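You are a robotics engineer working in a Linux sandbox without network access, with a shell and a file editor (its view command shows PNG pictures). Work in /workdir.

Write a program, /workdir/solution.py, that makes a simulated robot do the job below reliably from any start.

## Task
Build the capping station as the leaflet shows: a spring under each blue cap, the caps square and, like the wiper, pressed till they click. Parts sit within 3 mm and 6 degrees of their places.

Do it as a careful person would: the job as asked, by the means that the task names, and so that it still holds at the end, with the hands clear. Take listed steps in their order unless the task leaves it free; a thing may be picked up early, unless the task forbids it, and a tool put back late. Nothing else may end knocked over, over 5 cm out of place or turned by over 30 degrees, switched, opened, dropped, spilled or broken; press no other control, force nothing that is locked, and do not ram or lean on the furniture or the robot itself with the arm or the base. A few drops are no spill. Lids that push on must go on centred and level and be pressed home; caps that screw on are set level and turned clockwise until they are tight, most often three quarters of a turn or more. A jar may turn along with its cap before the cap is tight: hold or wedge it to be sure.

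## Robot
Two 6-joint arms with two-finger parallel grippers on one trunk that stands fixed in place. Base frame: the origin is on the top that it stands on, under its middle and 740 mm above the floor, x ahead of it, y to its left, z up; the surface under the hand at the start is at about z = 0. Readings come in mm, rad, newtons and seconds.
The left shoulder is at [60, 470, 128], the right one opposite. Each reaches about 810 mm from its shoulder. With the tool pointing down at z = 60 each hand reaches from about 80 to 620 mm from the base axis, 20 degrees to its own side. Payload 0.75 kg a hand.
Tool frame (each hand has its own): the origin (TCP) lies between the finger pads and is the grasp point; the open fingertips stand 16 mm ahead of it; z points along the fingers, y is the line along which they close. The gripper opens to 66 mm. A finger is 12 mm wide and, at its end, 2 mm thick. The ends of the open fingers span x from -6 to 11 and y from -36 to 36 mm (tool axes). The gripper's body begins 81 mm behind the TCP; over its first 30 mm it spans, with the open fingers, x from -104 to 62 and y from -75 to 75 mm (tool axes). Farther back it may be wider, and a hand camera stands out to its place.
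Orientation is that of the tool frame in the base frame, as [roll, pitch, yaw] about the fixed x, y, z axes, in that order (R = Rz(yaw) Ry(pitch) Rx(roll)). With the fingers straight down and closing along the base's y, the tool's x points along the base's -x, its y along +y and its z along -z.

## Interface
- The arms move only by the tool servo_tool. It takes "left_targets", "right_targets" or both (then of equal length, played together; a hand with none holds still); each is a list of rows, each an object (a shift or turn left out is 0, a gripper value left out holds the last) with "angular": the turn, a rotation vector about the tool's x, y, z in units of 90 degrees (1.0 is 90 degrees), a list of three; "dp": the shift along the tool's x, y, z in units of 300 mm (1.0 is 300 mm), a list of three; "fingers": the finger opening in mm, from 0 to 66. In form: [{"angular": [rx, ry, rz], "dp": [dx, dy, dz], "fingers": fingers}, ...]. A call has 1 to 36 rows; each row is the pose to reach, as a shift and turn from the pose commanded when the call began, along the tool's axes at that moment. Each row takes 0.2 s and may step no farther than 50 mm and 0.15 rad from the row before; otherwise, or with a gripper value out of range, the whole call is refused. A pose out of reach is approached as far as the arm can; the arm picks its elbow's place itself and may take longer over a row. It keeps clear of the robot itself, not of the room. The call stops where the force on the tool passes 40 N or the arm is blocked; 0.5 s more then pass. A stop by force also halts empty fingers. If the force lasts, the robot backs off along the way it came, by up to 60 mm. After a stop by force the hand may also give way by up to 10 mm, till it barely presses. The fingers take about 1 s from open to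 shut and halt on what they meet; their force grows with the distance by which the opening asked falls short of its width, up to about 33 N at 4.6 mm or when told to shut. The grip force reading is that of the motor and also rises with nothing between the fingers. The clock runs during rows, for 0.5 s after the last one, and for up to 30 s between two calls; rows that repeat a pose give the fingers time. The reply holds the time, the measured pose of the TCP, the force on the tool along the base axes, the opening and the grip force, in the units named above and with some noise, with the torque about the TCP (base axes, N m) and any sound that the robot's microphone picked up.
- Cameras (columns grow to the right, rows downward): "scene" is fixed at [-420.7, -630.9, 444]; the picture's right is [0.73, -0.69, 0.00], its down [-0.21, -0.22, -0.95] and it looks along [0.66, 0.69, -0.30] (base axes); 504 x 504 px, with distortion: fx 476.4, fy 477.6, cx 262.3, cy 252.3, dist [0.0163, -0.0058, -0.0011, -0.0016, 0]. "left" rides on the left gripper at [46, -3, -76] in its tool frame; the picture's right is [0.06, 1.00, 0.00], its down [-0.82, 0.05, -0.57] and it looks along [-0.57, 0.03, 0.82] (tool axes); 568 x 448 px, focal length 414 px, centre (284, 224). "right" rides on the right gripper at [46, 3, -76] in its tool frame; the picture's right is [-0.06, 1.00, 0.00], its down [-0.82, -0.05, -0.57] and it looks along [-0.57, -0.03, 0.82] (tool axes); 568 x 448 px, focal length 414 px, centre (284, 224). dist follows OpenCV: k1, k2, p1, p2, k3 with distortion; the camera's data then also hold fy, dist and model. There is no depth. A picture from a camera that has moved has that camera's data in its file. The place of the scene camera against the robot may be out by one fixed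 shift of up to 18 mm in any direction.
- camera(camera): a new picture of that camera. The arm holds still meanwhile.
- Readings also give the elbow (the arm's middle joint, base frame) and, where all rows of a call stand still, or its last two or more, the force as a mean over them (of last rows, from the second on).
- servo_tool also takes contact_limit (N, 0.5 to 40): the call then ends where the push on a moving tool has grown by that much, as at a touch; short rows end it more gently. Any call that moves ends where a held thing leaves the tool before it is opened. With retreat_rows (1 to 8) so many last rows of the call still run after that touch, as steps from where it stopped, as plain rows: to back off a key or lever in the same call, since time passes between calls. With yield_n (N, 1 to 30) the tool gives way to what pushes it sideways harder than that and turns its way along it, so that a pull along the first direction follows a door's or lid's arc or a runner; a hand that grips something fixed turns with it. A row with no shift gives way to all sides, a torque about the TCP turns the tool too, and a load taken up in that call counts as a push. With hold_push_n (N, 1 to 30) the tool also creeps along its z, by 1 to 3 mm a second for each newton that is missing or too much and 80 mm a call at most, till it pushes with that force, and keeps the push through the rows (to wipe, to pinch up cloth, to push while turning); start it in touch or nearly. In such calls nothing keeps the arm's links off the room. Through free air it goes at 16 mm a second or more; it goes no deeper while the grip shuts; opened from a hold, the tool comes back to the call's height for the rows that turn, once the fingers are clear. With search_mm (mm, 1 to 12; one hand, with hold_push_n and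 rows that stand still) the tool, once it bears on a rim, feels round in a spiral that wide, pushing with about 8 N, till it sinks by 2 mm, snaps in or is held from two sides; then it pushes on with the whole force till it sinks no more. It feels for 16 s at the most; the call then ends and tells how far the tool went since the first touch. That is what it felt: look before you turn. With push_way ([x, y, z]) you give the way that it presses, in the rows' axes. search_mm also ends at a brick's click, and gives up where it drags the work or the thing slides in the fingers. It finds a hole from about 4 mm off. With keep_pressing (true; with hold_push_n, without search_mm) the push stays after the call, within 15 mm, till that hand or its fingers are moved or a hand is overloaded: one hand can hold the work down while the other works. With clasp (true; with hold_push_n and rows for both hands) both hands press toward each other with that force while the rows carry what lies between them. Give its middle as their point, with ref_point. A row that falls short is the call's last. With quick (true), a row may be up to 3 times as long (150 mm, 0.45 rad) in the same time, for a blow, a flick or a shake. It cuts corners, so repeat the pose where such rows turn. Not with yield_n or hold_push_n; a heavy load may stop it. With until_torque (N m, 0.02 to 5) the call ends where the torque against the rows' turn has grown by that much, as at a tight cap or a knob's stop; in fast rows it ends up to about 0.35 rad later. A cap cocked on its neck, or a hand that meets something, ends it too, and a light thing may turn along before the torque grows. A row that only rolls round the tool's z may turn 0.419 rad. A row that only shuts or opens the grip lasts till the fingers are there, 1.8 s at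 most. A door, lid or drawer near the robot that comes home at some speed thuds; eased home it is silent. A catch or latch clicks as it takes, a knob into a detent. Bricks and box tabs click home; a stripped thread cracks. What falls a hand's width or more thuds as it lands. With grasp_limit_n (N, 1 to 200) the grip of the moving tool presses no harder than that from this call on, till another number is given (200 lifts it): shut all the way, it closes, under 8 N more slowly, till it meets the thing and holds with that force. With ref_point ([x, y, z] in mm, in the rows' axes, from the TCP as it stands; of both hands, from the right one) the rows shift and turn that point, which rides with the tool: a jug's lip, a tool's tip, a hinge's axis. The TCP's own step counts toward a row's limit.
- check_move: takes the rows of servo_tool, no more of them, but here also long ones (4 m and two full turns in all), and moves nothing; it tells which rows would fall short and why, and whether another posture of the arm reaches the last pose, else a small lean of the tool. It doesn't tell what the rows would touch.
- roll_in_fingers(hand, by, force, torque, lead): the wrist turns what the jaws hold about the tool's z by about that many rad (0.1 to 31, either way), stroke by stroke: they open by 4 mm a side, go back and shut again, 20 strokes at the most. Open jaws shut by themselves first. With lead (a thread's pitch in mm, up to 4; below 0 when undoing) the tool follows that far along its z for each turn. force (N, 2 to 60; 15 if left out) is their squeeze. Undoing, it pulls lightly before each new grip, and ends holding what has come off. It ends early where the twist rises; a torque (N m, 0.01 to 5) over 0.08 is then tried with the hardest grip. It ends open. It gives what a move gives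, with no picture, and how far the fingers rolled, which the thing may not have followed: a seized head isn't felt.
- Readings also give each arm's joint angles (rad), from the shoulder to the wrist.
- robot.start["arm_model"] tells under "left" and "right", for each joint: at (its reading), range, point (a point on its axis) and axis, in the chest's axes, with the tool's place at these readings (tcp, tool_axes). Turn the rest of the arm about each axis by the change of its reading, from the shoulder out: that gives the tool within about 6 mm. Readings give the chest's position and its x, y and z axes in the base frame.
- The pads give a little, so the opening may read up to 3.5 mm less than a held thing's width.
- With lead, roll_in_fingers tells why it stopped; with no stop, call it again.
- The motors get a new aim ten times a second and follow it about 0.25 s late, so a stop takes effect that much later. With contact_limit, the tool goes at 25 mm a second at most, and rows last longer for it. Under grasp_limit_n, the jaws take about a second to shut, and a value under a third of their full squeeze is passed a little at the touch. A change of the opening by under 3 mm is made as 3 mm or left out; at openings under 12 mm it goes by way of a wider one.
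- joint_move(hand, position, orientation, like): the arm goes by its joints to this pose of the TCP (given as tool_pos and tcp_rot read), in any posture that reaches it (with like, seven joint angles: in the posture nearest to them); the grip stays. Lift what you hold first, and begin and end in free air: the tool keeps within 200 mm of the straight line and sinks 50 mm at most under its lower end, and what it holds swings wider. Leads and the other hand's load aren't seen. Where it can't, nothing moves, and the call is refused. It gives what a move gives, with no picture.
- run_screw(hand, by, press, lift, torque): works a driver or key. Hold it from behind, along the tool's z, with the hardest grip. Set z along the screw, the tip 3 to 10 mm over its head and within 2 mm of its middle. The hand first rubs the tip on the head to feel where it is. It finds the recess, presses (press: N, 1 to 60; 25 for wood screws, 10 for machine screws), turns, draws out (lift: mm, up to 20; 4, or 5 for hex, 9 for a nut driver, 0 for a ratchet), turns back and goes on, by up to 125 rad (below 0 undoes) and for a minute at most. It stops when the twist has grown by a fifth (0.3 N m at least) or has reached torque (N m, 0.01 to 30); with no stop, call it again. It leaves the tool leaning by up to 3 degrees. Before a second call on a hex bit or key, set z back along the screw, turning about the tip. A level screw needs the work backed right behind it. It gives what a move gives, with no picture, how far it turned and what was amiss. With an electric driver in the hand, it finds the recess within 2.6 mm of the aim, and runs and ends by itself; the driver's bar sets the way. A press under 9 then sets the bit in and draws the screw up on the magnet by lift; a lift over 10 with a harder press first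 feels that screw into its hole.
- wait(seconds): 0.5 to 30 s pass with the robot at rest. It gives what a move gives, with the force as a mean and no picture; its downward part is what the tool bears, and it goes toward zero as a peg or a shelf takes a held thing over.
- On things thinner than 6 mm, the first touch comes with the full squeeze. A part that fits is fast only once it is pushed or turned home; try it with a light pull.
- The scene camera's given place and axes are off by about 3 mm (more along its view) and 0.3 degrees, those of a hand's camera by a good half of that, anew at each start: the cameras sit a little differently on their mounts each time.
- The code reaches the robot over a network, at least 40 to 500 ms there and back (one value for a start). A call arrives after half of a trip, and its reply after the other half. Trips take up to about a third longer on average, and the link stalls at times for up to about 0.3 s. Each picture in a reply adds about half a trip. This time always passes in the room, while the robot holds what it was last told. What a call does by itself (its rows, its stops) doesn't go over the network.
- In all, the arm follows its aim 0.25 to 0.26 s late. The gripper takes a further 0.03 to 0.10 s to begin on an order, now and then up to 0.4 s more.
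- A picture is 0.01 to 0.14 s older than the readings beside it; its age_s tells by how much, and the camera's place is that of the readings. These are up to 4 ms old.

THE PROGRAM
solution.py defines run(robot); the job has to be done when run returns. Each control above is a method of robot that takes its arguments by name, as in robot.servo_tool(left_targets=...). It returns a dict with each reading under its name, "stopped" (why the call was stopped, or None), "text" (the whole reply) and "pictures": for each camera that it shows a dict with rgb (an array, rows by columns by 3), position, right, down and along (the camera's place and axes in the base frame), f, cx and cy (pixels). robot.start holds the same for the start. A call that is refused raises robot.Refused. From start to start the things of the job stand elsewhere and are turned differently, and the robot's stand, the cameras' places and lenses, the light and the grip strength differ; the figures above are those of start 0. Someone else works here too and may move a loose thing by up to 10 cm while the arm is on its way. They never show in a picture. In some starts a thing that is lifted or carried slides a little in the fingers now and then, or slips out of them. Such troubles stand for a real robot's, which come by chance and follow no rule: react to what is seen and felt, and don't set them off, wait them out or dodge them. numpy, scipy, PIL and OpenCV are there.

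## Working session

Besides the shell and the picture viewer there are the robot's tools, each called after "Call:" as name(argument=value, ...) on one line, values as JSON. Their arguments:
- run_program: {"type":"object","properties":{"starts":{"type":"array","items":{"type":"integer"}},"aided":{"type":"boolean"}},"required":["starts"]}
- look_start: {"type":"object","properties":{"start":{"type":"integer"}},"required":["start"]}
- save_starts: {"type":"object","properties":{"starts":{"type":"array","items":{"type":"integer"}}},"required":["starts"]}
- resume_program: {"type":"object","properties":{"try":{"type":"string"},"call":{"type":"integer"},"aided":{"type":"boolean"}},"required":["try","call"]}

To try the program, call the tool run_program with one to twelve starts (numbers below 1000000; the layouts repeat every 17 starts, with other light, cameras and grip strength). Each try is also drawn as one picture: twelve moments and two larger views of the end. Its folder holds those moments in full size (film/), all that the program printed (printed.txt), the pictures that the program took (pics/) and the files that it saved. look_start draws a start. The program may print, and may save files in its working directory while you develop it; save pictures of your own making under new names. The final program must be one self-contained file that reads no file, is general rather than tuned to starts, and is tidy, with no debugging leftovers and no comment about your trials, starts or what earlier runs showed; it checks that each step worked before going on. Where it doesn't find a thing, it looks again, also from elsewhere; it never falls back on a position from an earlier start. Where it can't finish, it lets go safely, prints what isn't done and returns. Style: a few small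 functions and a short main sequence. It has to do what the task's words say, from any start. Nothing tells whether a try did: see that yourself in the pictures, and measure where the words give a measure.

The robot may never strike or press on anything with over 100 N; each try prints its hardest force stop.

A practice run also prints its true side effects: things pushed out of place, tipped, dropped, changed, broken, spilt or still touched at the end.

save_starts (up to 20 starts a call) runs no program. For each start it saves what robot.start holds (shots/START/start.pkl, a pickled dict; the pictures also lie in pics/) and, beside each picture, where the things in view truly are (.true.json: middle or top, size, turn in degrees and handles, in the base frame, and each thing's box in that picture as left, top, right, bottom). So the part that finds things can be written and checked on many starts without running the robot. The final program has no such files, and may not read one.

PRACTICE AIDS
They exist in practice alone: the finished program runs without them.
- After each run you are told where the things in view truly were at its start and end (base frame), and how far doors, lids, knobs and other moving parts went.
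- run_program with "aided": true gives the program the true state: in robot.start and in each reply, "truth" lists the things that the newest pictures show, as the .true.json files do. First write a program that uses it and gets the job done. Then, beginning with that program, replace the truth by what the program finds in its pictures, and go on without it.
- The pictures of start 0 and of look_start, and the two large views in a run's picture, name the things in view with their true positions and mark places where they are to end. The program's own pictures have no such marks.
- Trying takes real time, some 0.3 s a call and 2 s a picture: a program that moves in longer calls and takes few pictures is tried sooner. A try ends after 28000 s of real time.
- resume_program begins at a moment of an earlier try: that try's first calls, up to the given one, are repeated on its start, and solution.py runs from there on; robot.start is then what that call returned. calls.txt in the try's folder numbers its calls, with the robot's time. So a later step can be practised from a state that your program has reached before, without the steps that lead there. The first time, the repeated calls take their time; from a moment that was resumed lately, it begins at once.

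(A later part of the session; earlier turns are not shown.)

```bash
cd /workdir && cat src/a_geom.py src/b_shapes.py src/c_parts.py
```

```text
"""Builds the capping station with two arms, guided by their hand cameras. Units: mm, rad, N."""
import collections
import functools
import itertools

import cv2
import numpy as np
from scipy.optimize import least_squares
from scipy.spatial.transform import Rotation


class Trouble(Exception):
    """A step did not work out."""


# ---------------------------------------------------------------- poses (4 x 4 matrices)

def pose(shift=(0, 0, 0), turn=(0, 0, 0)):
    """The pose with this origin and this rotation vector."""
    m = np.eye(4)
    m[:3, :3] = cv2.Rodrigues(np.array(turn, float))[0]
    m[:3, 3] = shift
    return m


def shift(x=0.0, y=0.0, z=0.0):
    return pose((x, y, z))


def about_y(angle):
    return pose(turn=(0, angle, 0))


def about_z(angle):
    return pose(turn=(0, 0, angle))


def inv(m):
    out = np.eye(4)
    out[:3, :3] = m[:3, :3].T
    out[:3, 3] = -m[:3, 3] @ m[:3, :3]
    return out


def apply(m, points):
    return np.asarray(points) @ m[:3, :3].T + m[:3, 3]


def twist(m):
    """Shift and rotation vector of a pose, as six numbers."""
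    return np.r_[m[:3, 3], Rotation.from_matrix(m[:3, :3]).as_rotvec()]


def untwist(v):
    return pose(v[:3], v[3:])


def yaw_of(m):
    return np.arctan2(m[1, 0], m[0, 0])


norm = np.linalg.norm
deg = np.radians
DOWN = about_y(np.pi)


# ---------------------------------------------------------------- shapes

def prism(outline, low, high, edges="", solid=True, radius=None):
    """An upright prism. Edges that show in pictures: t top, b bottom, s sides."""
    return dict(outline=np.array(outline, float), low=low, high=high, edges=edges, solid=solid, radius=radius)


def box(size, low, high, at=(0, 0), edges="tbs", solid=True):
    return prism(np.array([(1, 1), (-1, 1), (-1, -1), (1, -1)]) * size / 2 + at, low, high, edges, solid)


def rod(radius, low, high, at=(0, 0), edges="tbs", solid=True):
    angles = np.arange(16) * np.pi / 8
    return prism(1.013 * radius * np.c_[np.cos(angles), np.sin(angles)] + at, low, high, edges, solid, radius)


def teeth(count, root, tip, high):
    angles = (np.arange(count)[:, None] + (-0.36, -0.13, 0.13, 0.36)).ravel() * 2 * np.pi / count
    radii = np.tile((root, tip, tip, root), count)
    return prism(np.c_[radii * np.cos(angles), radii * np.sin(angles)], 0, high, "t", False)


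def frame(size, wall, low, high, at=(0, 0), outer="tbs", inner="tb"):
    """Four walls round an opening."""
    (sx, sy), (x, y) = size, at
    prisms = [box(size, low, high, at, outer, False),
              box((sx - 2 * wall, sy - 2 * wall), low, high, at, inner, False)]
    for side in (1, -1):
        prisms.append(box((wall, sy), low, high, (x + side * (sx - wall) / 2, y), ""))
        prisms.append(box((sx, wall), low, high, (x, y + side * (sy - wall) / 2), ""))
    return prisms


def along(a, b, step):
    count = max(1, int(norm(np.subtract(b, a)) / step + 0.4))
    return a + np.outer((np.arange(count) + 0.5) / count, np.subtract(b, a))


class Shape:
    """A thing made of upright prisms: edges to find in pictures, and solids that hide and obstruct."""

    def __init__(self, prisms, step=2.0):
        self.prisms, self.step = prisms, step
        self.lines, self.solids, corners = [], [], []
        for p in prisms:
            bottom, top = (np.c_[p["outline"], np.full(len(p["outline"]), p[k])] for k in ("low", "high"))
            corners += [bottom, top]
            for key, ring in (("b", bottom), ("t", top)):
                if key in p["edges"]:
                    self.lines += zip(ring, np.roll(ring, -1, 0))
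            if "s" in p["edges"] and not p["radius"]:
                self.lines += zip(bottom, top)
            if p["solid"]:
                out = np.cross(np.roll(top, -1, 0) - top, (0, 0, 1))
                out /= norm(out, axis=1, keepdims=True)
                self.solids.append(np.vstack([np.c_[out, -(out * top).sum(1)],
                                              (0, 0, 1, -p["high"]), (0, 0, -1, p["low"])]))
        self.corners = np.vstack(corners)
        self.points, self.ways = self.sample(self.lines)

    def sample(self, lines):
        rows = [np.r_[p, (b - a) / norm(b - a)] for a, b in lines for p in along(a, b, self.step)]
        return np.hsplit(np.reshape(rows, (-1, 6)), 2)

    def edges(self, eye):
        """Points on the edges, and on the outlines of round prisms as seen from the eye."""
        lines = []
        for p in self.prisms:
            middle = p["outline"].mean(0)
            dx, dy = eye[:2] - middle
            if p["radius"] and "s" in p["edges"] and np.hypot(dx, dy) > 1.5 * p["radius"]:
                for side in (1, -1):
                    angle = np.arctan2(dy, dx) + side * np.arccos(p["radius"] / np.hypot(dx, dy))
                    foot = middle + p["radius"] * np.array([np.cos(angle), np.sin(angle)])
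                    lines.append((np.r_[foot, p["low"]], np.r_[foot, p["high"]]))
        points, ways = self.sample(lines)
        return np.vstack([self.points, points]), np.vstack([self.ways, ways])

    def hides(self, points, eye, margin):
        """Whether the solids, grown by the margin, stand between each point and the eye."""
        hidden = np.zeros(len(points), bool)
        for planes in self.solids:
            rate = (eye - points) @ planes[:, :3].T
            cross = (margin - points @ planes[:, :3].T - planes[:, 3]) / np.where(abs(rate) < 1e-9, 1e-9, rate)
            hidden |= np.where(rate < 0, cross, 0).max(1, initial=0) < np.where(rate > -1e-9, cross, 1).min(1, initial=1)
        return hidden

    def distance(self, points):
        return np.min([(points @ s[:, :3].T + s[:, 3]).max(1) for s in self.solids], axis=0)


class Thing:
    """A shape at a place in the room."""

    def __init__(self, shape, place):
        self.shape, self.pose = shape, place

    def distance(self, points):
        """How far the points are from it; a lower bound for those that are far away."""
        local = apply(inv(self.pose), points)
        gaps = np.maximum(self.shape.corners.min(0) - local, local - self.shape.corners.max(0)).max(1)
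        near = gaps < 40
        if near.any():
            gaps[near] = self.shape.distance(local[near])
        return gaps


# ---------------------------------------------------------------- the station and its parts
# The plate's frame: x away from the label, y toward the tray, z up from the table.

PLATE = Shape([
    box((127.5, 255.4), 0, 5.3, edges="t"), box((98.5, 223.4), 5.3, 10),
    box((10.2, 80.3), 5.3, 5.6, (-56.8, 55), "t", False),                                   # label
    *frame((63, 47), 3.1, 10, 28.5, (8, 82)), *frame((47, 19), 3.2, 10, 18.8, (8, 38)),    # tray, slot
    *[rod(7, 10, 18.3, (12, y)) for y in (9, -97)], *[rod(3, 18.3, 36.2, (12, y)) for y in (9, -97)],
    rod(3, 10, 28.1, (-28, -44)), rod(11, 10, 16, (-30, -74.5), ""),                        # gear pin, idler
    rod(12.3, 17.6, 33.4, (-35, -90.6)), box((7.2, 7.2), 10, 32, (-35, -106.8), "s"),       # motor
    *[rod(3.4, 5.3, 7.4, (x, y), "t") for x in (55.2, -55.2) for y in (120, -120)],         # screws
    *[box((7.5, 1.5), 10, 13.1, (45.8, y), "t") for y in range(-92, 49, 20)]], 3.0)        # ribs

STRIP = Shape([box((36, 180), 0, 10), *[rod(3, 10, 15.5, (0, y), "ts") for y in (67.5, 22.5, -22.5, -67.5)]], 4.0)
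PEGS = (36, 12, -12, -36)


class Kind:
    """A sort of part. Its own frame lies under its middle, and along the plate's once it is seated."""

    def __init__(self, name, prisms, step, widths, height, depth, round_=False, clicks=False):
        self.name, self.shape, self.round, self.clicks = name, Shape(prisms, step), round_, clicks
        self.widths = widths    # the width between the fingers, for each of its axes that they may close along
        self.height = height    # where the fingers hold it
        self.depth = depth      # how far it slides down onto its seat
        self.turns = [about_z(a) for a in np.arange(0, 2 * np.pi, np.pi / (12 if round_ else 1))]


GEAR = Kind("gear", [teeth(20, 16.1, 18.1, 7), rod(17.5, 0, 7, edges=""), rod(7.5, 7, 22),
                     rod(3.15, 0, 22, edges="t", solid=False)], 2.0, dict(y=15), 15.5, 19, round_=True)
PAD = Kind("pad", [box((55.9, 39.9), 0, 32.4)], 2.0, dict(y=40), 26.5, 18.5)
FUNNEL = Kind("funnel", [box((63.2, 47.3), 0, 18.2), *frame((44, 28), 3.17, 18.2, 29.1, inner="t")],
              2.0, dict(y=47), 10, 15.5)
WIPER = Kind("wiper", [box((39.7, 11.8), -0.3, 20.6), *[box((33.8, 2.6), 20.6, 31, (0, y), "b") for y in (3, -3)],
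                       *[box((33.8, 0.1), 31, 32.2, (0, y), "t", False) for y in (3, -3)]],
             1.5, dict(x=40, y=12), 17, 9, clicks=True)
SLED = Kind("sled", [box((40, 124), 0.4, 11.6), *[rod(3.35, 0, 11.6, (0, y), "t", False) for y in (53, -53)],
                     *[rod(3.45, 11.6, 32.9, (0, y), "bs") for y in PEGS],
                     *[rod(2.2, 32.9, 33.9, (0, y), "t") for y in PEGS]], 2.0, dict(x=40), 8, 19)
SPRING = Kind("spring", [rod(5.55, 1.2, 14.8), rod(4.45, 1.2, 14.8, edges="t", solid=False)],
              1.2, dict(y=12, z=15), 8.5, 22, round_=True)
CAP = Kind("cap", [box((27.6, 17.6), 0, 12), *frame((24.5, 14.5), 2.17, 12, 16.7, inner="b")],
           1.5, dict(x=28, y=18), 8, 7, clicks=True)

# The leaflet's steps: each part, and its seat on the plate.
STEPS = [(GEAR, shift(-28, -44, 10)), (PAD, shift(8, 82, 10)), (FUNNEL, shift(8, 82, 28.5)), (WIPER, shift(8, 38, 10)),
         (SLED, shift(12, -44, 18.3)), *[(SPRING, shift(12, y - 44, 30.3)) for y in PEGS],
         *[(CAP, shift(12, y - 44, 45.3)) for y in PEGS]]


class Part(Thing):
    def __init__(self, kind, place):
        super().__init__(kind.shape, place)
        self.kind, self.grip = kind, None  # the grip is its pose in the frame of the tool that holds it

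    def outline(self, grip=None):
        """Points on it in the tool frame."""
        return apply(self.grip if grip is None else grip, np.vstack([self.shape.points[::5], self.shape.corners[::3]]))
```

```bash
cd /workdir && cat src/d_vision.py src/e_arm0.py src/e_arm1.py
```

```text
# ---------------------------------------------------------------- fitting shapes to pictures

FOCUS, CENTRE, PICTURE = 414.1, np.array([283.5, 223.5]), np.array([568, 448])
BORDER = 60
TABLE_COLOUR = np.array([0.175, -0.25])  # log(red / green) and log(blue / green) under white light
# A finger's outline in the tool frame, less half the opening: outer edge, tip, inner edge.
FINGER = np.array([(23.8, 29.5, -55.5), (8.41, 0.55, 17.28), (-1.67, 0.24, 16.52), (-34.3, 8.5, -82.7)])


def project(points):
    return points[..., :2] / np.maximum(points[..., 2:], 1.0) * FOCUS + CENTRE


def finger_outlines(opening):
    return [(FINGER + (0, opening / 2, 0)) * (1, side, 1) for side in (1, -1)]


class View:
    """A picture from a hand's camera, with the joint readings at which it was taken."""

    def __init__(self, arm, rgb):
        self.arm, self.rgb, self.joints, self.opening = arm, rgb, arm.joints, arm.opening
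        self.image = cv2.GaussianBlur(np.sqrt(rgb.astype(np.float32) + 8), (0, 0), 0.7)
        fingers = np.zeros(rgb.shape[:2], np.uint8)
        for outline in finger_outlines(self.opening):
            cv2.fillPoly(fingers, [project(apply(inv(arm.mount), outline)).round().astype(np.int32)], 1)
        self.free = cv2.dilate(fingers, np.ones((9, 9))) == 0

    @property
    def tool(self):
        return self.arm.tool(self.joints)

    @property
    def camera(self):
        return self.tool @ self.arm.mount

    def strengths(self):
        """The strength of edges at each pixel, for eight directions of their normal, with a wide border."""
        gx, gy = (cv2.Sobel(self.image, -1, *axis, scale=1 / 8) for axis in ((1, 0), (0, 1)))
        slopes = np.array([norm(gx * np.cos(a) + gy * np.sin(a), axis=2) for a in np.arange(8) * np.pi / 8], np.float32)
        strengths = slopes / (slopes + 0.6) * slopes / (slopes.max(0) + 1e-6)
        maps = [np.where(self.free, cv2.dilate(s, np.ones((2, 2))), 0.25) for s in strengths]
        return np.pad(maps, ((0, 0), (BORDER, BORDER), (BORDER, BORDER)), constant_values=0.25).astype(np.float16)

    def logs(self):
        return np.log(cv2.GaussianBlur(self.rgb.astype(np.float32), (0, 0), 1.0) + 6).transpose(2, 0, 1)

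    def table_tint(self):
        r, g, b = self.logs
        tan = self.free & (r - b > 0.28) & (r - b < 0.8) & (r > g) & (g > 3.5)
        return np.c_[(r - g)[tan], (b - g)[tan]][::50]

    def colours(self):
        """Redness and blueness (0 for grey), lightness (0 for the table's), and where the table shows."""
        r, g, b = self.logs
        red, blue = r - g - self.arm.tint[0], b - g - self.arm.tint[1]
        table = self.free & (np.hypot(red - TABLE_COLOUR[0], blue - TABLE_COLOUR[1]) < 0.13)
        return red, blue, g - (np.percentile(g[table], 70) if table.sum() > 500 else 4.8), table

    def pixels(self, points):
        return project(apply(inv(self.camera), points))

    def shows(self, pixels):
        inside = ((pixels > 4) & (pixels < PICTURE - 5)).all(1)
        column, row = np.where(inside[:, None], pixels, 0).round().astype(int).T
        return inside & self.free[row, column]

    def ground(self, pixels, height=0.0):
        """Where the rays of these pixels meet a level plane."""
        camera, pixels = self.camera, np.reshape(pixels, (-1, 2))
        rays = np.c_[(pixels - CENTRE) / FOCUS, np.ones(len(pixels))] @ camera[:3, :3].T
        return camera[:3, 3] + rays * (height - camera[2, 3]) / np.minimum(rays[:, 2:], -0.05)


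def visible_edges(view, shape, place, others):
    """The shape's edge points that show in the view, their pixels and the edges' normals there."""
    camera = view.camera
    seen = inv(camera) @ place
    eye = inv(seen)[:3, 3]
    points, ways = shape.edges(eye)
    local = apply(seen, points)
    pixels = project(local)
    run = project(apply(seen, points + 0.1 * ways)) - pixels
    length = norm(run, axis=1)
    keep = (local[:, 2] > 20) & view.shows(pixels) & (length * local[:, 2] > 0.025 * FOCUS)
    keep[keep] = ~shape.hides(points[keep], eye, -0.25)
    for other in others:
        into = inv(other.pose)
        keep[keep] = ~other.shape.hides(apply(into @ place, points[keep]), (into @ camera)[:3, 3], 0.7)
    return points[keep], pixels[keep], run[keep, ::-1] * (1, -1) / length[keep, None]


def edge_peaks(image, pixels, normals, reach):
    """Offsets and strengths (0 to 1) of the picture's edges along each normal."""
    offsets = np.arange(-reach - 1, reach + 1.01, 0.5)
    profile = 0
    for aside in (-1.5, 0, 1.5):
        grid = (pixels + aside * normals[:, ::-1] * (1, -1))[:, None] + offsets[:, None] * normals[:, None]
        profile = profile + cv2.remap(image, grid.astype(np.float32), None, cv2.INTER_LINEAR,
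                                      borderMode=cv2.BORDER_REPLICATE).reshape(len(pixels), len(offsets), -1)
    slope = norm(profile[:, 4:] - profile[:, :-4], axis=2) / 6
    before, here, after = slope[:, :-2], slope[:, 1:-1], slope[:, 2:]
    peak = (here >= before) & (here > after) & (here > 0.15)
    finer = 0.25 * (before - after) / np.minimum(before - 2 * here + after, -1e-6)
    return offsets[3:-3] + finer.clip(-0.5, 0.5), np.where(peak, here / (here + 0.6), 0)


def edge_terms(seen, points, pixels, normals, offsets, strengths, blur):
    """For each edge point: its slope against the pose, its miss in pixels, and its weight."""
    local = apply(seen, points)
    misses = offsets - ((project(local) - pixels) * normals).sum(1, keepdims=True)
    weights = strengths * np.exp(-0.5 * (misses / blur) ** 2)
    best = np.arange(len(points)), weights.argmax(1)
    pull = np.c_[normals, -(normals * local[:, :2]).sum(1) / local[:, 2]] * FOCUS / local[:, 2:] @ seen[:3, :3]
    return np.c_[pull, np.cross(points, pull)], misses[best], weights[best]


def fit(shape, guess, views, spread, reaches=(12, 6, 3), others=()):
    """Moves a shape onto its edges in the views. Gives its pose and the share of edges that match.

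    The spread tells how far the guess may be off: six numbers, as a twist in the shape's frame.
    """
    place, prior = guess, np.diag(1 / np.square(spread))
    for reach in reaches:
        found = []
        for view in views:
            points, pixels, normals = visible_edges(view, shape, place, others)
            if len(points) >= 8:
                found.append((inv(view.camera), points, pixels, normals,
                              *edge_peaks(view.image, pixels, normals, reach)))
        if not found:
            return place, 0.0
        for blur in np.geomspace(reach / 2, max(reach / 6, 0.7), 5):
            terms = [edge_terms(into @ place, *rest, blur) for into, *rest in found]
            slopes, misses, weights = (np.concatenate(t) for t in zip(*terms))
            weighted = slopes.T * weights / (1 + blur ** 2)
            step = np.linalg.solve(weighted @ slopes + prior, weighted @ misses - prior @ twist(inv(guess) @ place))
            place = place @ untwist(step)
    return place, np.mean((abs(misses) < 1) & (weights > 0))


def search(shape, guesses, view, reach, others=(), count=3):
    """Slides each guess over the table by up to so many pixels. Gives those that meet the most edges."""
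    results = []
    for guess in guesses:
        points, pixels, normals = visible_edges(view, shape, guess, others)
        if len(points) < 15:
            continue
        total = np.zeros((2 * reach + 1, 2 * reach + 1), np.float32)
        bins = np.round(np.arctan2(normals[:, 1], normals[:, 0]) * 8 / np.pi).astype(int) % 8
        for k, (column, row) in zip(bins, np.ceil(pixels).astype(int) + BORDER - reach):
            total += view.strengths[k, row:row + len(total), column:column + len(total)]
        row, column = np.unravel_index(total.argmax(), total.shape)
        middle = apply(guess, points.mean(0))
        moved = view.ground(view.pixels(middle) + (column - reach, row - reach), middle[2])[0]
        results.append(((total.max() - 0.25 * len(points)) / len(points) ** 0.75, pose(moved - middle) @ guess))
    return [place for _, place in sorted(results, key=lambda r: -r[0])[:count]]


def locate(shape, guesses, views, reach, spread, others=()):
    """The best fit that a search in the last view leads to, and its share of matching edges."""
    fits = [fit(shape, guess, views, spread, (5, 3), others) for guess in search(shape, guesses, views[-1], reach, others)]
    return max(fits, key=lambda f: f[1], default=(guesses[0], 0.0))


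def blobs(mask, smallest, joined=5):
    """The outlines of the mask's patches, largest first."""
    mask = cv2.morphologyEx(mask.astype(np.uint8), cv2.MORPH_OPEN, np.ones((2, 2)))
    mask = cv2.morphologyEx(mask, cv2.MORPH_CLOSE, cv2.getStructuringElement(cv2.MORPH_ELLIPSE, (joined, joined)))
    outlines = cv2.findContours(mask, cv2.RETR_EXTERNAL, cv2.CHAIN_APPROX_NONE)[0]
    return [o[:, 0] for o in sorted(outlines, key=cv2.contourArea, reverse=True) if cv2.contourArea(o) >= smallest]


def footprint(points):
    """Pose (x along the short side), width and length of the least rectangle round the points."""
    middle, (a, b), angle = cv2.minAreaRect(points[:, :2].astype(np.float32))
    return pose((*middle, 0), (0, 0, deg(angle + 90 * (a > b)))), min(a, b), max(a, b)


# ---------------------------------------------------------------- the arms

UPPER_ARM, ELBOW_SET, FOREARM, HAND = 300.0, 59.5, 300.0, 199.8
JOINT_LOW = np.array([-3.0, -1.7, 0.42, -2.0, 0.2, -2.97])
JOINT_HIGH = np.array([3.0, 1.15, 3.0, 2.0, 2.14, 2.97])


def reading(reply, hand):
    return pose(reply[hand + "_tool_pos"], Rotation.from_euler("xyz", reply[hand + "_tcp_rot"]).as_rotvec())


class Kinematics:
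    """An arm's geometry, with the errors of its base, its joint readings and its camera's mount."""

    def __init__(self, start, hand):
        self.hand, self.side = hand, 1 if hand == "left" else -1
        self.shoulder = np.array([60.0, 470.0 * self.side, 128.0])
        self.base, self.offsets = np.eye(4), np.zeros(6)
        camera = start["pictures"][hand]
        axes = Rotation.from_matrix(np.transpose([camera[k] for k in ("right", "down", "along")]))
        self.given_mount = self.mount = inv(reading(start, hand)) @ pose(camera["position"], axes.as_rotvec())

    def elbow(self, q):
        return pose(self.shoulder, (0, 0, q[0])) @ about_y(q[1]) @ pose((ELBOW_SET, 0, UPPER_ARM), (0, q[2], 0))

    def forward(self, q):
        return self.elbow(q) @ pose((0, 0, FOREARM), (0, 0, q[3])) @ about_y(q[4]) @ pose((0, 0, HAND), (0, 0, q[5]))

    def backward(self, tool):
        wrist = tool[:3, 3] - HAND * tool[:3, 2] - self.shoulder
        swing, out, far = np.arctan2(wrist[1], wrist[0]), np.hypot(*wrist[:2]), norm(wrist)
        link = np.hypot(UPPER_ARM, ELBOW_SET)
        upper = np.arctan2(out, wrist[2]) - np.arccos(min(1, (link ** 2 + far ** 2 - FOREARM ** 2) / (2 * link * far)))
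        fore = np.arctan2(out - link * np.sin(upper), wrist[2] - link * np.cos(upper))
        lift = upper - np.arctan2(ELBOW_SET, UPPER_ARM)
        r = about_y(-fore) @ about_z(-swing) @ tool
        return np.array([swing, lift, fore - lift, np.arctan2(r[1, 2], r[0, 2]),
                         np.arccos(r[2, 2].clip(-1, 1)), np.arctan2(r[2, 1], -r[2, 0])])

    def tool(self, joints):
        return self.base @ self.forward(joints + self.offsets)

    def solve(self, tool):
        return self.backward(inv(self.base) @ tool) - self.offsets


SLACK = np.array([4.5, 12, 10, 3.5, 4, 6]) / 1000  # how far each joint trails its aim, by friction


class Arm(Kinematics):
    """An arm in motion. Its play tells how much of each joint's slack is taken up, and which way."""

    def __init__(self, robot, hand):
        super().__init__(robot.start, hand)
        self.robot, self.held, self.tint = robot, None, np.zeros(2)
        self.read(robot.start)
        self.aim, self.play = self.joints, np.zeros(6)
        self.read(robot.joint_move(hand=hand, position=robot.start[hand + "_tool_pos"],
                                   orientation=robot.start[hand + "_tcp_rot"]))

    def read(self, reply):
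        self.joints = self.backward(reading(reply, self.hand))
        self.opening = reply[self.hand + "_opening"]
        self.force = np.array(reply[self.hand + "_wrist_force"])
        self.text = reply["text"]

    @property
    def now(self):
        return self.tool(self.joints)

    def look(self):
        return View(self, self.robot.camera(camera=self.hand)["pictures"][self.hand]["rgb"])

    def send(self, aims, fingers=None, **options):
        """Gives the joints these aims, one a row."""
        for first in range(0, len(aims), 36):
            part, base = aims[first:first + 36], inv(self.forward(self.aim))
            steps = [twist(base @ self.forward(aim)) for aim in part]
            rows = [dict(dp=list(s[:3] / 300), angular=list(s[3:] / (np.pi / 2))) for s in steps]
            if fingers is not None:
                rows[0]["fingers"] = float(fingers)
            reply = self.robot.servo_tool(**{self.hand + "_targets": rows}, **options)
            self.read(reply)
            if reply["stopped"]:
                self.aim, self.play = self.joints, np.zeros(6)
                raise Trouble(reply["stopped"])
            for aim in part:
                self.aim, self.play = aim, (self.play + aim - self.aim).clip(-SLACK, SLACK)

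    def aim_for(self, joints, way):
        """The aim that takes the joints to these positions if they get there turning this way (1 or -1)."""
        return joints + (self.aim - self.joints - self.play) + way * SLACK

    def rows(self, start, end, pace):
        """Joint positions from start to end, at most about pace mm apart and gentle at both ends."""
        a, b = self.forward(start), self.forward(end)
        turn = abs(end - start)[[0, 3, 5]].sum() + abs((end - start)[[1, 2, 4]].sum())
        count = int(1.6 * max(norm(a[:3, 3] - b[:3, 3]) * (1 + 0.1 * abs(end[0] - start[0])) / pace, turn / 0.13)) + 2
        return [start + (end - start) * (1 - np.cos(np.pi * i / count)) / 2 for i in range(1, count + 1)]

    def follow(self, path, fingers=None, pace=40):
        """Goes through free air along these joint positions."""
        last = path[-1] - ([self.joints] + path)[-2]
        stops = [self.aim] + path[:-1] + [path[-1] + SLACK * np.clip(last / (4 * SLACK), -1, 0.6)]
        self.send([row for a, b in zip(stops, stops[1:]) for row in self.rows(a, b, pace)], fingers)

    def glide(self, tool, step=3.0):
        """Goes along a straight line. Joints that have to turn round take up their slack first."""
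        start, move = self.now, twist(inv(self.now) @ tool)
        count = int(max(norm(move[:3]) / step, norm(move[3:]) / 0.05)) + 1
        path = [self.solve(start @ untwist(move * i / count)) for i in range(1, count + 1)]
        way = np.clip((path[-1] - self.joints) / 0.002, -1, 1)
        self.send([self.aim_for(joints, way) for joints in path])

    def settle(self, tool, point, tolerance):
        """Brings a point of the tool to rest exactly, with the slack taken up for going on along the fingers."""
        goal = self.solve(tool)
        way = np.where(self.solve(tool @ shift(z=5)) - goal < -0.002, -1, 1)
        aim = self.aim_for(goal, way)
        for attempt in range(6):
            back = aim - way * (2.5 * SLACK + 0.004)
            self.send(self.rows(self.aim, back, 12) + [back] + list(np.linspace(back, aim, 8)[1:]))
            miss = apply(self.now, point) - apply(tool, point)
            print("   settle", miss, (self.joints - goal) * 1000, (self.aim - self.joints) * 1000)
            if norm(miss * (1, 1, 0.4)) < tolerance:
                return
            aim = aim + (goal - self.joints) / (1 + 0.4 * attempt)

    def fingers(self, opening):
        self.send([self.aim], opening)
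```

```bash
cd /workdir && cat src/f_calib.py src/g_room.py src/i_station0.py src/j_handling.py
```

```text
# ---------------------------------------------------------------- calibration on the plate

def fit_mount(arm, views):
    """Finds how the camera sits on its mount from where the fingers appear."""
    fingers = Shape([box((1, 1), 0, 1, edges="", solid=False)])
    fingers.points, fingers.ways = fingers.sample(
        [line for f in finger_outlines(arm.opening)
         for line in ((0.5 * (f[0] + f[1]), f[1]), (f[1], f[2]), (f[2], 0.5 * (f[2] + f[3])))])
    shifts = []
    for view in views:
        free, view.free = view.free, np.ones_like(view.free)
        found, _ = fit(fingers, view.tool, [view], (1.5, 1.2, 1.8, 0.003, 0.003, 0.003), (24, 12, 6, 3))
        shifts.append(twist(inv(found) @ view.tool))
        view.free = free
    arm.given_mount = arm.mount = untwist(np.median(shifts, axis=0)) @ arm.mount


def find_plate(view):
    """The plate's pose and the share of its edges that match, from a view that may be degrees off."""
    red, blue, light, _ = view.colours
    best = None, 0.0
    for outline in blobs(view.free & (blue - red > -0.12) & (light > -1.7) & (light < 0.5), 9000)[:2]:
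        place, width, length = footprint(view.ground(outline, 5))
        if not (100 < width < 190 and 170 < length < 340):
            continue
        for turn, dx, dy in itertools.product((0, np.pi), (-7, 7), {-9, 9, (length - 255) / 2, (255 - length) / 2}):
            found = fit(PLATE, place @ pose((dx, dy, 0), (0, 0, turn)), [view], (12, 12, 15, 0.07, 0.07, 0.07), (24, 12, 6, 3))
            best = max(best, found, key=lambda f: f[1])
            if best[1] > 0.72:
                return best
    return best


class Calibration:
    """Finds the plate's pose and the arms' errors that explain all sightings of the plate."""

    SPREAD = np.array([(0.02, 0.01, 0.008, 0.06, 0.03, 0.05),     # joint offsets
                       (0.5, 0.7, 0.7, 0.003, 0.003, 0.003),      # camera mount
                       (5.0, 3.0, 1.5, 0.003, 0.005, 0.002)])     # base
    NOISE = np.array([0.4, 0.4, 0.4, 0.003, 0.003, 0.003])

    def __init__(self, arms):
        self.arms, self.sightings, self.values, self.plate = arms, [], None, None

    def add(self, view, plate):
        if self.values is None:
            self.values = np.r_[plate[0, 3], plate[1, 3], 100 * yaw_of(plate), np.zeros(2 * self.SPREAD.size)]
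        self.sightings.append((view.arm, view.joints, inv(plate) @ view.camera))

    def misses(self, values):
        self.plate = pose((values[0], values[1], 0), (0, 0, values[2] / 100))
        for arm, (offsets, mount, base) in zip(self.arms, values[3:].reshape(2, 3, 6) * self.SPREAD):
            arm.offsets, arm.mount = offsets, arm.given_mount @ untwist(mount)
            arm.base = pose(arm.shoulder) @ untwist(base) @ pose(-arm.shoulder)
        return np.concatenate([values[3:]] + [twist(camera @ inv(arm.tool(joints) @ arm.mount) @ self.plate) / self.NOISE
                                              for arm, joints, camera in self.sightings])

    def solve(self):
        self.values = least_squares(self.misses, self.values, loss="soft_l1", f_scale=2, max_nfev=25, ftol=1e-4).x
        self.misses(self.values)


# ---------------------------------------------------------------- keeping clear of things

# Sections of a finger: z, least and greatest x, and inner and outer y beyond half the opening.
FINGER_SECTIONS = [(17.3, -2, 8.5, 0, 1.5), (11, -4, 10, 0.3, 3.5), (5, -6, 11, 0.5, 5.5), (-2, -8, 13, 1, 8),
                   (-10, -11, 15, 2, 12), (-20, -17, 17.5, 3, 17), (-35, -27, 27, 3, 26), (-53, -22, 22, 3, 28)]
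# Rail, camera, bracket and wrist, as boxes in the tool frame.
HAND_BOXES = [((-36, 26), (-76, 76), (-104, -71)), ((40, 63), (-12, 12), (-94, -70)),
              ((-117, -40), (-24, 24), (-136, -94)), ((-40, 30), (-35, 35), (-225, -104))]
READY = np.array([0, -0.17, 1.67, 0, 1.64, 0])  # a raised posture, good for swinging round


@functools.cache
def hand_points(opening):
    """Points on the hand in the tool frame; the fourth column is the distance that each has to keep."""
    points = [(x, side * (y + opening / 2), z, 0.07 * (17.3 - z))
              for z, x0, x1, *ys in FINGER_SECTIONS for x in np.linspace(x0, x1, 3) for y in ys for side in (1, -1)]
    for spans in HAND_BOXES:
        points += itertools.product(*[np.linspace(a, b, 2 + (b - a) // 40) for a, b in spans], [8])
    return np.array(points)


class Room:
    """What is known of the table and of the things on it."""

    def __init__(self, arms):
        self.plate, self.parts = None, []
        self.fixtures = [Thing(Shape([rod(50, 0, 50), rod(38, 50, 130)]), np.eye(4)),
                         Thing(Shape([rod(22, 0, 900)]), pose((0, 0, 90), (0, -0.2, 0)))]
        self.fixtures += [Thing(Shape([rod(110, 0, 22), rod(62, 22, 130)]), shift(*arm.shoulder[:2])) for arm in arms]

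    def things(self, but=None):
        return [t for t in [self.plate, *self.fixtures, *self.parts] if t and t is not but]

    def clearance(self, arm, joints, opening, load=None, but=None):
        """The least distance of the arm, and of a load given as points in the tool frame, from everything."""
        points = hand_points(round(opening))
        if load is not None:
            points = np.vstack([points, np.c_[load, np.zeros(len(load))]])
        elbow = arm.elbow(joints + arm.offsets)[:3, 3]
        spots, keep = np.vstack([apply(arm.tool(joints), points[:, :3]), elbow]), np.r_[points[:, 3], 50]
        gaps = np.min([spots[:, 2]] + [thing.distance(spots) for thing in self.things(but)], axis=0)
        return (gaps - keep).min()

    def route(self, arm, goal, opening):
        """A way through free air to the goal, as low as it can be."""
        load = arm.held.outline() if arm.held else None
        measure = functools.partial(self.clearance, arm, opening=max(opening, arm.opening), load=load, but=arm.held)
        need = min(15, measure(arm.joints) - 3, measure(goal) - 3)
        raised = np.array([0, 1, 1, 1, 1, 0])
        for up, down in sorted(itertools.product((0, 0.12, 0.3, 0.6, 1), repeat=2), key=sum):
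            path = [q + k * raised * (READY - q) for q, k in ((arm.joints, up), (goal, down)) if k] + [goal]
            legs = list(zip([arm.joints] + path, path))
            if all(measure(q) > need for a, b in legs for q in np.linspace(a, b, 3 + int(20 * abs(a - b).max()))):
                return path
        raise Trouble(f"no free way for the {arm.hand} arm")


def reachable(joints):
    return bool((joints > JOINT_LOW).all() and (joints < JOINT_HIGH).all())


def gaze(point, heading, tilt, distance):
    """The tool pose at which the point shows clear of the fingers, so far from the camera."""
    return pose(point, (0, 0, heading)) @ about_y(tilt) @ DOWN @ shift(0.33 * distance - 46, 0, 76 - 0.94 * distance)


# ---------------------------------------------------------------- the job

# Survey poses: swing toward the middle (degrees), distance from the shoulder, height, tilt (degrees).
SURVEY = [(0, 250, 265, 27), (15, 330, 225, 5), (30, 250, 265, 27), (45, 420, 225, 5),
          (72, 420, 225, 5), (90, 250, 265, 27), (60, 250, 265, 27)]
# Looks at the plate: spot on it, heading from the arm's own (degrees), tilt (degrees), distance.
PLATE_LOOKS = [((0, 40), 0, 0, 190), ((0, -40), 0, -20, 170), ((0, 0), 80, 0, 170), ((0, 0), 155, 10, 200),
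               ((0, 50), 40, 25, 170), ((0, 0), -80, 0, 170), ((0, 0), -155, 10, 200), ((0, -40), -30, -10, 230)]


class Cell:
    """The two arms, and what they know of the room."""

    def __init__(self, robot):
        self.arms = [Arm(robot, "left"), Arm(robot, "right")]
        self.room, self.calibration = Room(self.arms), Calibration(self.arms)

    def move(self, arm, goal, opening=None):
        """Takes the arm to these joint positions, once the other arm is out of the way."""
        for other in self.arms:
            if other is not arm and other.side * other.now[1, 3] < 400:
                other.follow(self.room.route(other, READY, other.opening))
        arm.follow(self.room.route(arm, goal, arm.opening if opening is None else opening), opening,
                   20 if arm.held else 40)

    def sweep(self, arm, extra_swing=0):
        """Pictures of the arm's half of the table from high above."""
        views = []
        for swing, out, height, tilt in SURVEY:
            tool = (pose(arm.shoulder * (1, 1, 0), (0, 0, -arm.side * deg(swing + extra_swing)))
                    @ pose((out, 0, height), (0, deg(tilt), 0)) @ DOWN)
            self.move(arm, arm.solve(tool), 66)
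            views.append(arm.look())
        return views

    def sight_plate(self, views):
        """Adds the views that show enough of the plate to the calibration."""
        for view in views:
            guess, _ = locate(PLATE, [self.calibration.plate], [view], 30, (4, 4, 4, 0.02, 0.02, 0.02))
            found, match = fit(PLATE, guess, [view], (9, 9, 9, 0.05, 0.05, 0.05), (6, 3))
            if match > 0.6 and len(visible_edges(view, PLATE, found, ())[0]) > 250:
                self.calibration.add(view, found)
                self.calibration.solve()
        self.room.plate = Thing(PLATE, self.calibration.plate)

    def first_look(self, arm):
        """Sweeps the table till the plate is seen, and calibrates the arm roughly on it."""
        for extra_swing in (0, 14, -8):
            views = self.sweep(arm, extra_swing)
            arm.tint = np.median(np.vstack([view.table_tint() for view in views]), axis=0) - TABLE_COLOUR
            fit_mount(arm, views)
            sightings = [(view, *find_plate(view)) for view in views]
            for view, place, match in sightings:
                if match > 0.6:
                    self.calibration.add(view, place)
            if any(match > 0.6 for _, _, match in sightings):
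                self.calibration.solve()
                self.sight_plate([view for view, _, match in sightings if match <= 0.6])
                return views
        raise Trouble("the base plate was not found")

    def calibrate(self, arm):
        for (x, y), heading, tilt, distance in PLATE_LOOKS:
            spot = apply(self.room.plate.pose, (x, y * arm.side, 10))
            dx, dy, _ = spot - arm.shoulder
            goal = arm.solve(gaze(spot, np.arctan2(dy, dx) + deg(heading), deg(tilt), distance))
            if reachable(goal) and self.room.clearance(arm, goal, 66) > 20:
                self.move(arm, goal, 66)
                self.sight_plate([arm.look()])


# ---------------------------------------------------------------- taking parts and putting them down

PINCH = np.array([3.3, 0, 12.0])  # where the fingers bear on a part, in the tool frame
FINGERTIP = np.array([(8.5, 0, 17.3), (-2, 0, 17.3), (11, 0, 5), (-6, 0, 5)])
AXES = dict(x=0, y=1, z=2)
Grasp = collections.namedtuple("Grasp", "cost arm grip width opening")


def pinching(point, heading, tilt):
    """The tool pose that pinches this point, leaning about the line along which the fingers close."""
    return pose(point, (0, 0, heading)) @ about_y(tilt) @ DOWN @ pose(-PINCH)


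def strain(arm, tool):
    """How awkward the pose is for the arm: infinite where it is out of reach."""
    joints = arm.solve(tool)
    if not reachable(joints):
        return np.inf
    room = np.minimum(joints - JOINT_LOW, JOINT_HIGH - joints)
    return 10 * np.maximum(0.3 - room, 0).sum() + 2 * max(1.2 - joints[2], 0) + 0.1 * abs(joints[5])


class Hands(Cell):
    """Picks, carries and sets down."""

    def fits(self, arm, tool, openings, part):
        """The clearance of the hand at this pose and on its way there."""
        return min(self.room.clearance(arm, arm.solve(tool @ shift(z=-back)), opening, but=part)
                   for back in (0, 15, 45) for opening in openings)

    def grasps(self, part, tilts):
        """The ways in which either hand can take the part as it lies."""
        kind, found = part.kind, []
        middle, floor = apply(part.pose, (0, 0, kind.height)), apply(part.pose, part.shape.corners)[:, 2].min()
        for turn, (axis, width), tilt in itertools.product(kind.turns, kind.widths.items(), tilts):
            for sign in (1, -1):
                dx, dy, dz = sign * (part.pose @ turn)[:3, AXES[axis]]
                tool = pinching(middle, np.arctan2(-dx, dy), deg(tilt))
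                tool = shift(z=max(0, floor + 1.5 - apply(tool, FINGERTIP)[:, 2].min())) @ tool
                if abs(dz) > 0.13 or any(np.allclose(tool, other, atol=0.02) for other in found):
                    continue
                found.append(tool)
                for arm in self.arms:
                    cost = max(strain(arm, tool), strain(arm, tool @ shift(z=-45))) + abs(tilt) / 10
                    for spare in (18, 11, 6) if cost < np.inf else ():
                        gap = self.fits(arm, tool, [width + spare], part)
                        if gap > 0.8:
                            yield Grasp(cost + (18 - spare) / 4 + 2 / gap, arm, inv(tool) @ part.pose, width, width + spare)
                            break

    def see(self, arm, part):
        """Looks at a part that should stand under the hand, and gives its pose."""
        view, others = arm.look(), self.room.things(but=part)
        found, match = locate(part.shape, [part.pose], [view], 25, (3, 3, 0.7, 0.005, 0.005, 0.1), others)
        print("   see", part.kind.name, round(match, 2), twist(inv(part.pose) @ found) * (1, 1, 1, 57, 57, 57))
        if match < 0.55:
            raise Trouble(f"the {part.kind.name} is not where it was")
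        return found

    def pick(self, part, grasp):
        arm = grasp.arm
        back = shift(z=apply(grasp.grip, part.shape.corners)[:, 2].min() - 17.3 - 12)
        self.move(arm, arm.solve(part.pose @ inv(grasp.grip) @ shift(z=-20) @ back), grasp.opening)
        for _ in range(2):
            part.pose = self.see(arm, part)
            tool = part.pose @ inv(grasp.grip)
            if norm(twist(inv(tool @ back) @ arm.now)[:3]) < 1.5:
                break
            arm.settle(tool @ back, PINCH, 0.8)
        arm.glide(tool)
        part.grip = inv(arm.now) @ part.pose
        print("   at grasp", twist(inv(tool) @ arm.now) * (1, 1, 1, 57, 57, 57))
        arm.fingers(0)
        print("   opening", arm.opening, arm.text)
        arm.held = part
        arm.glide(shift(z=30) @ arm.now, 6)
```

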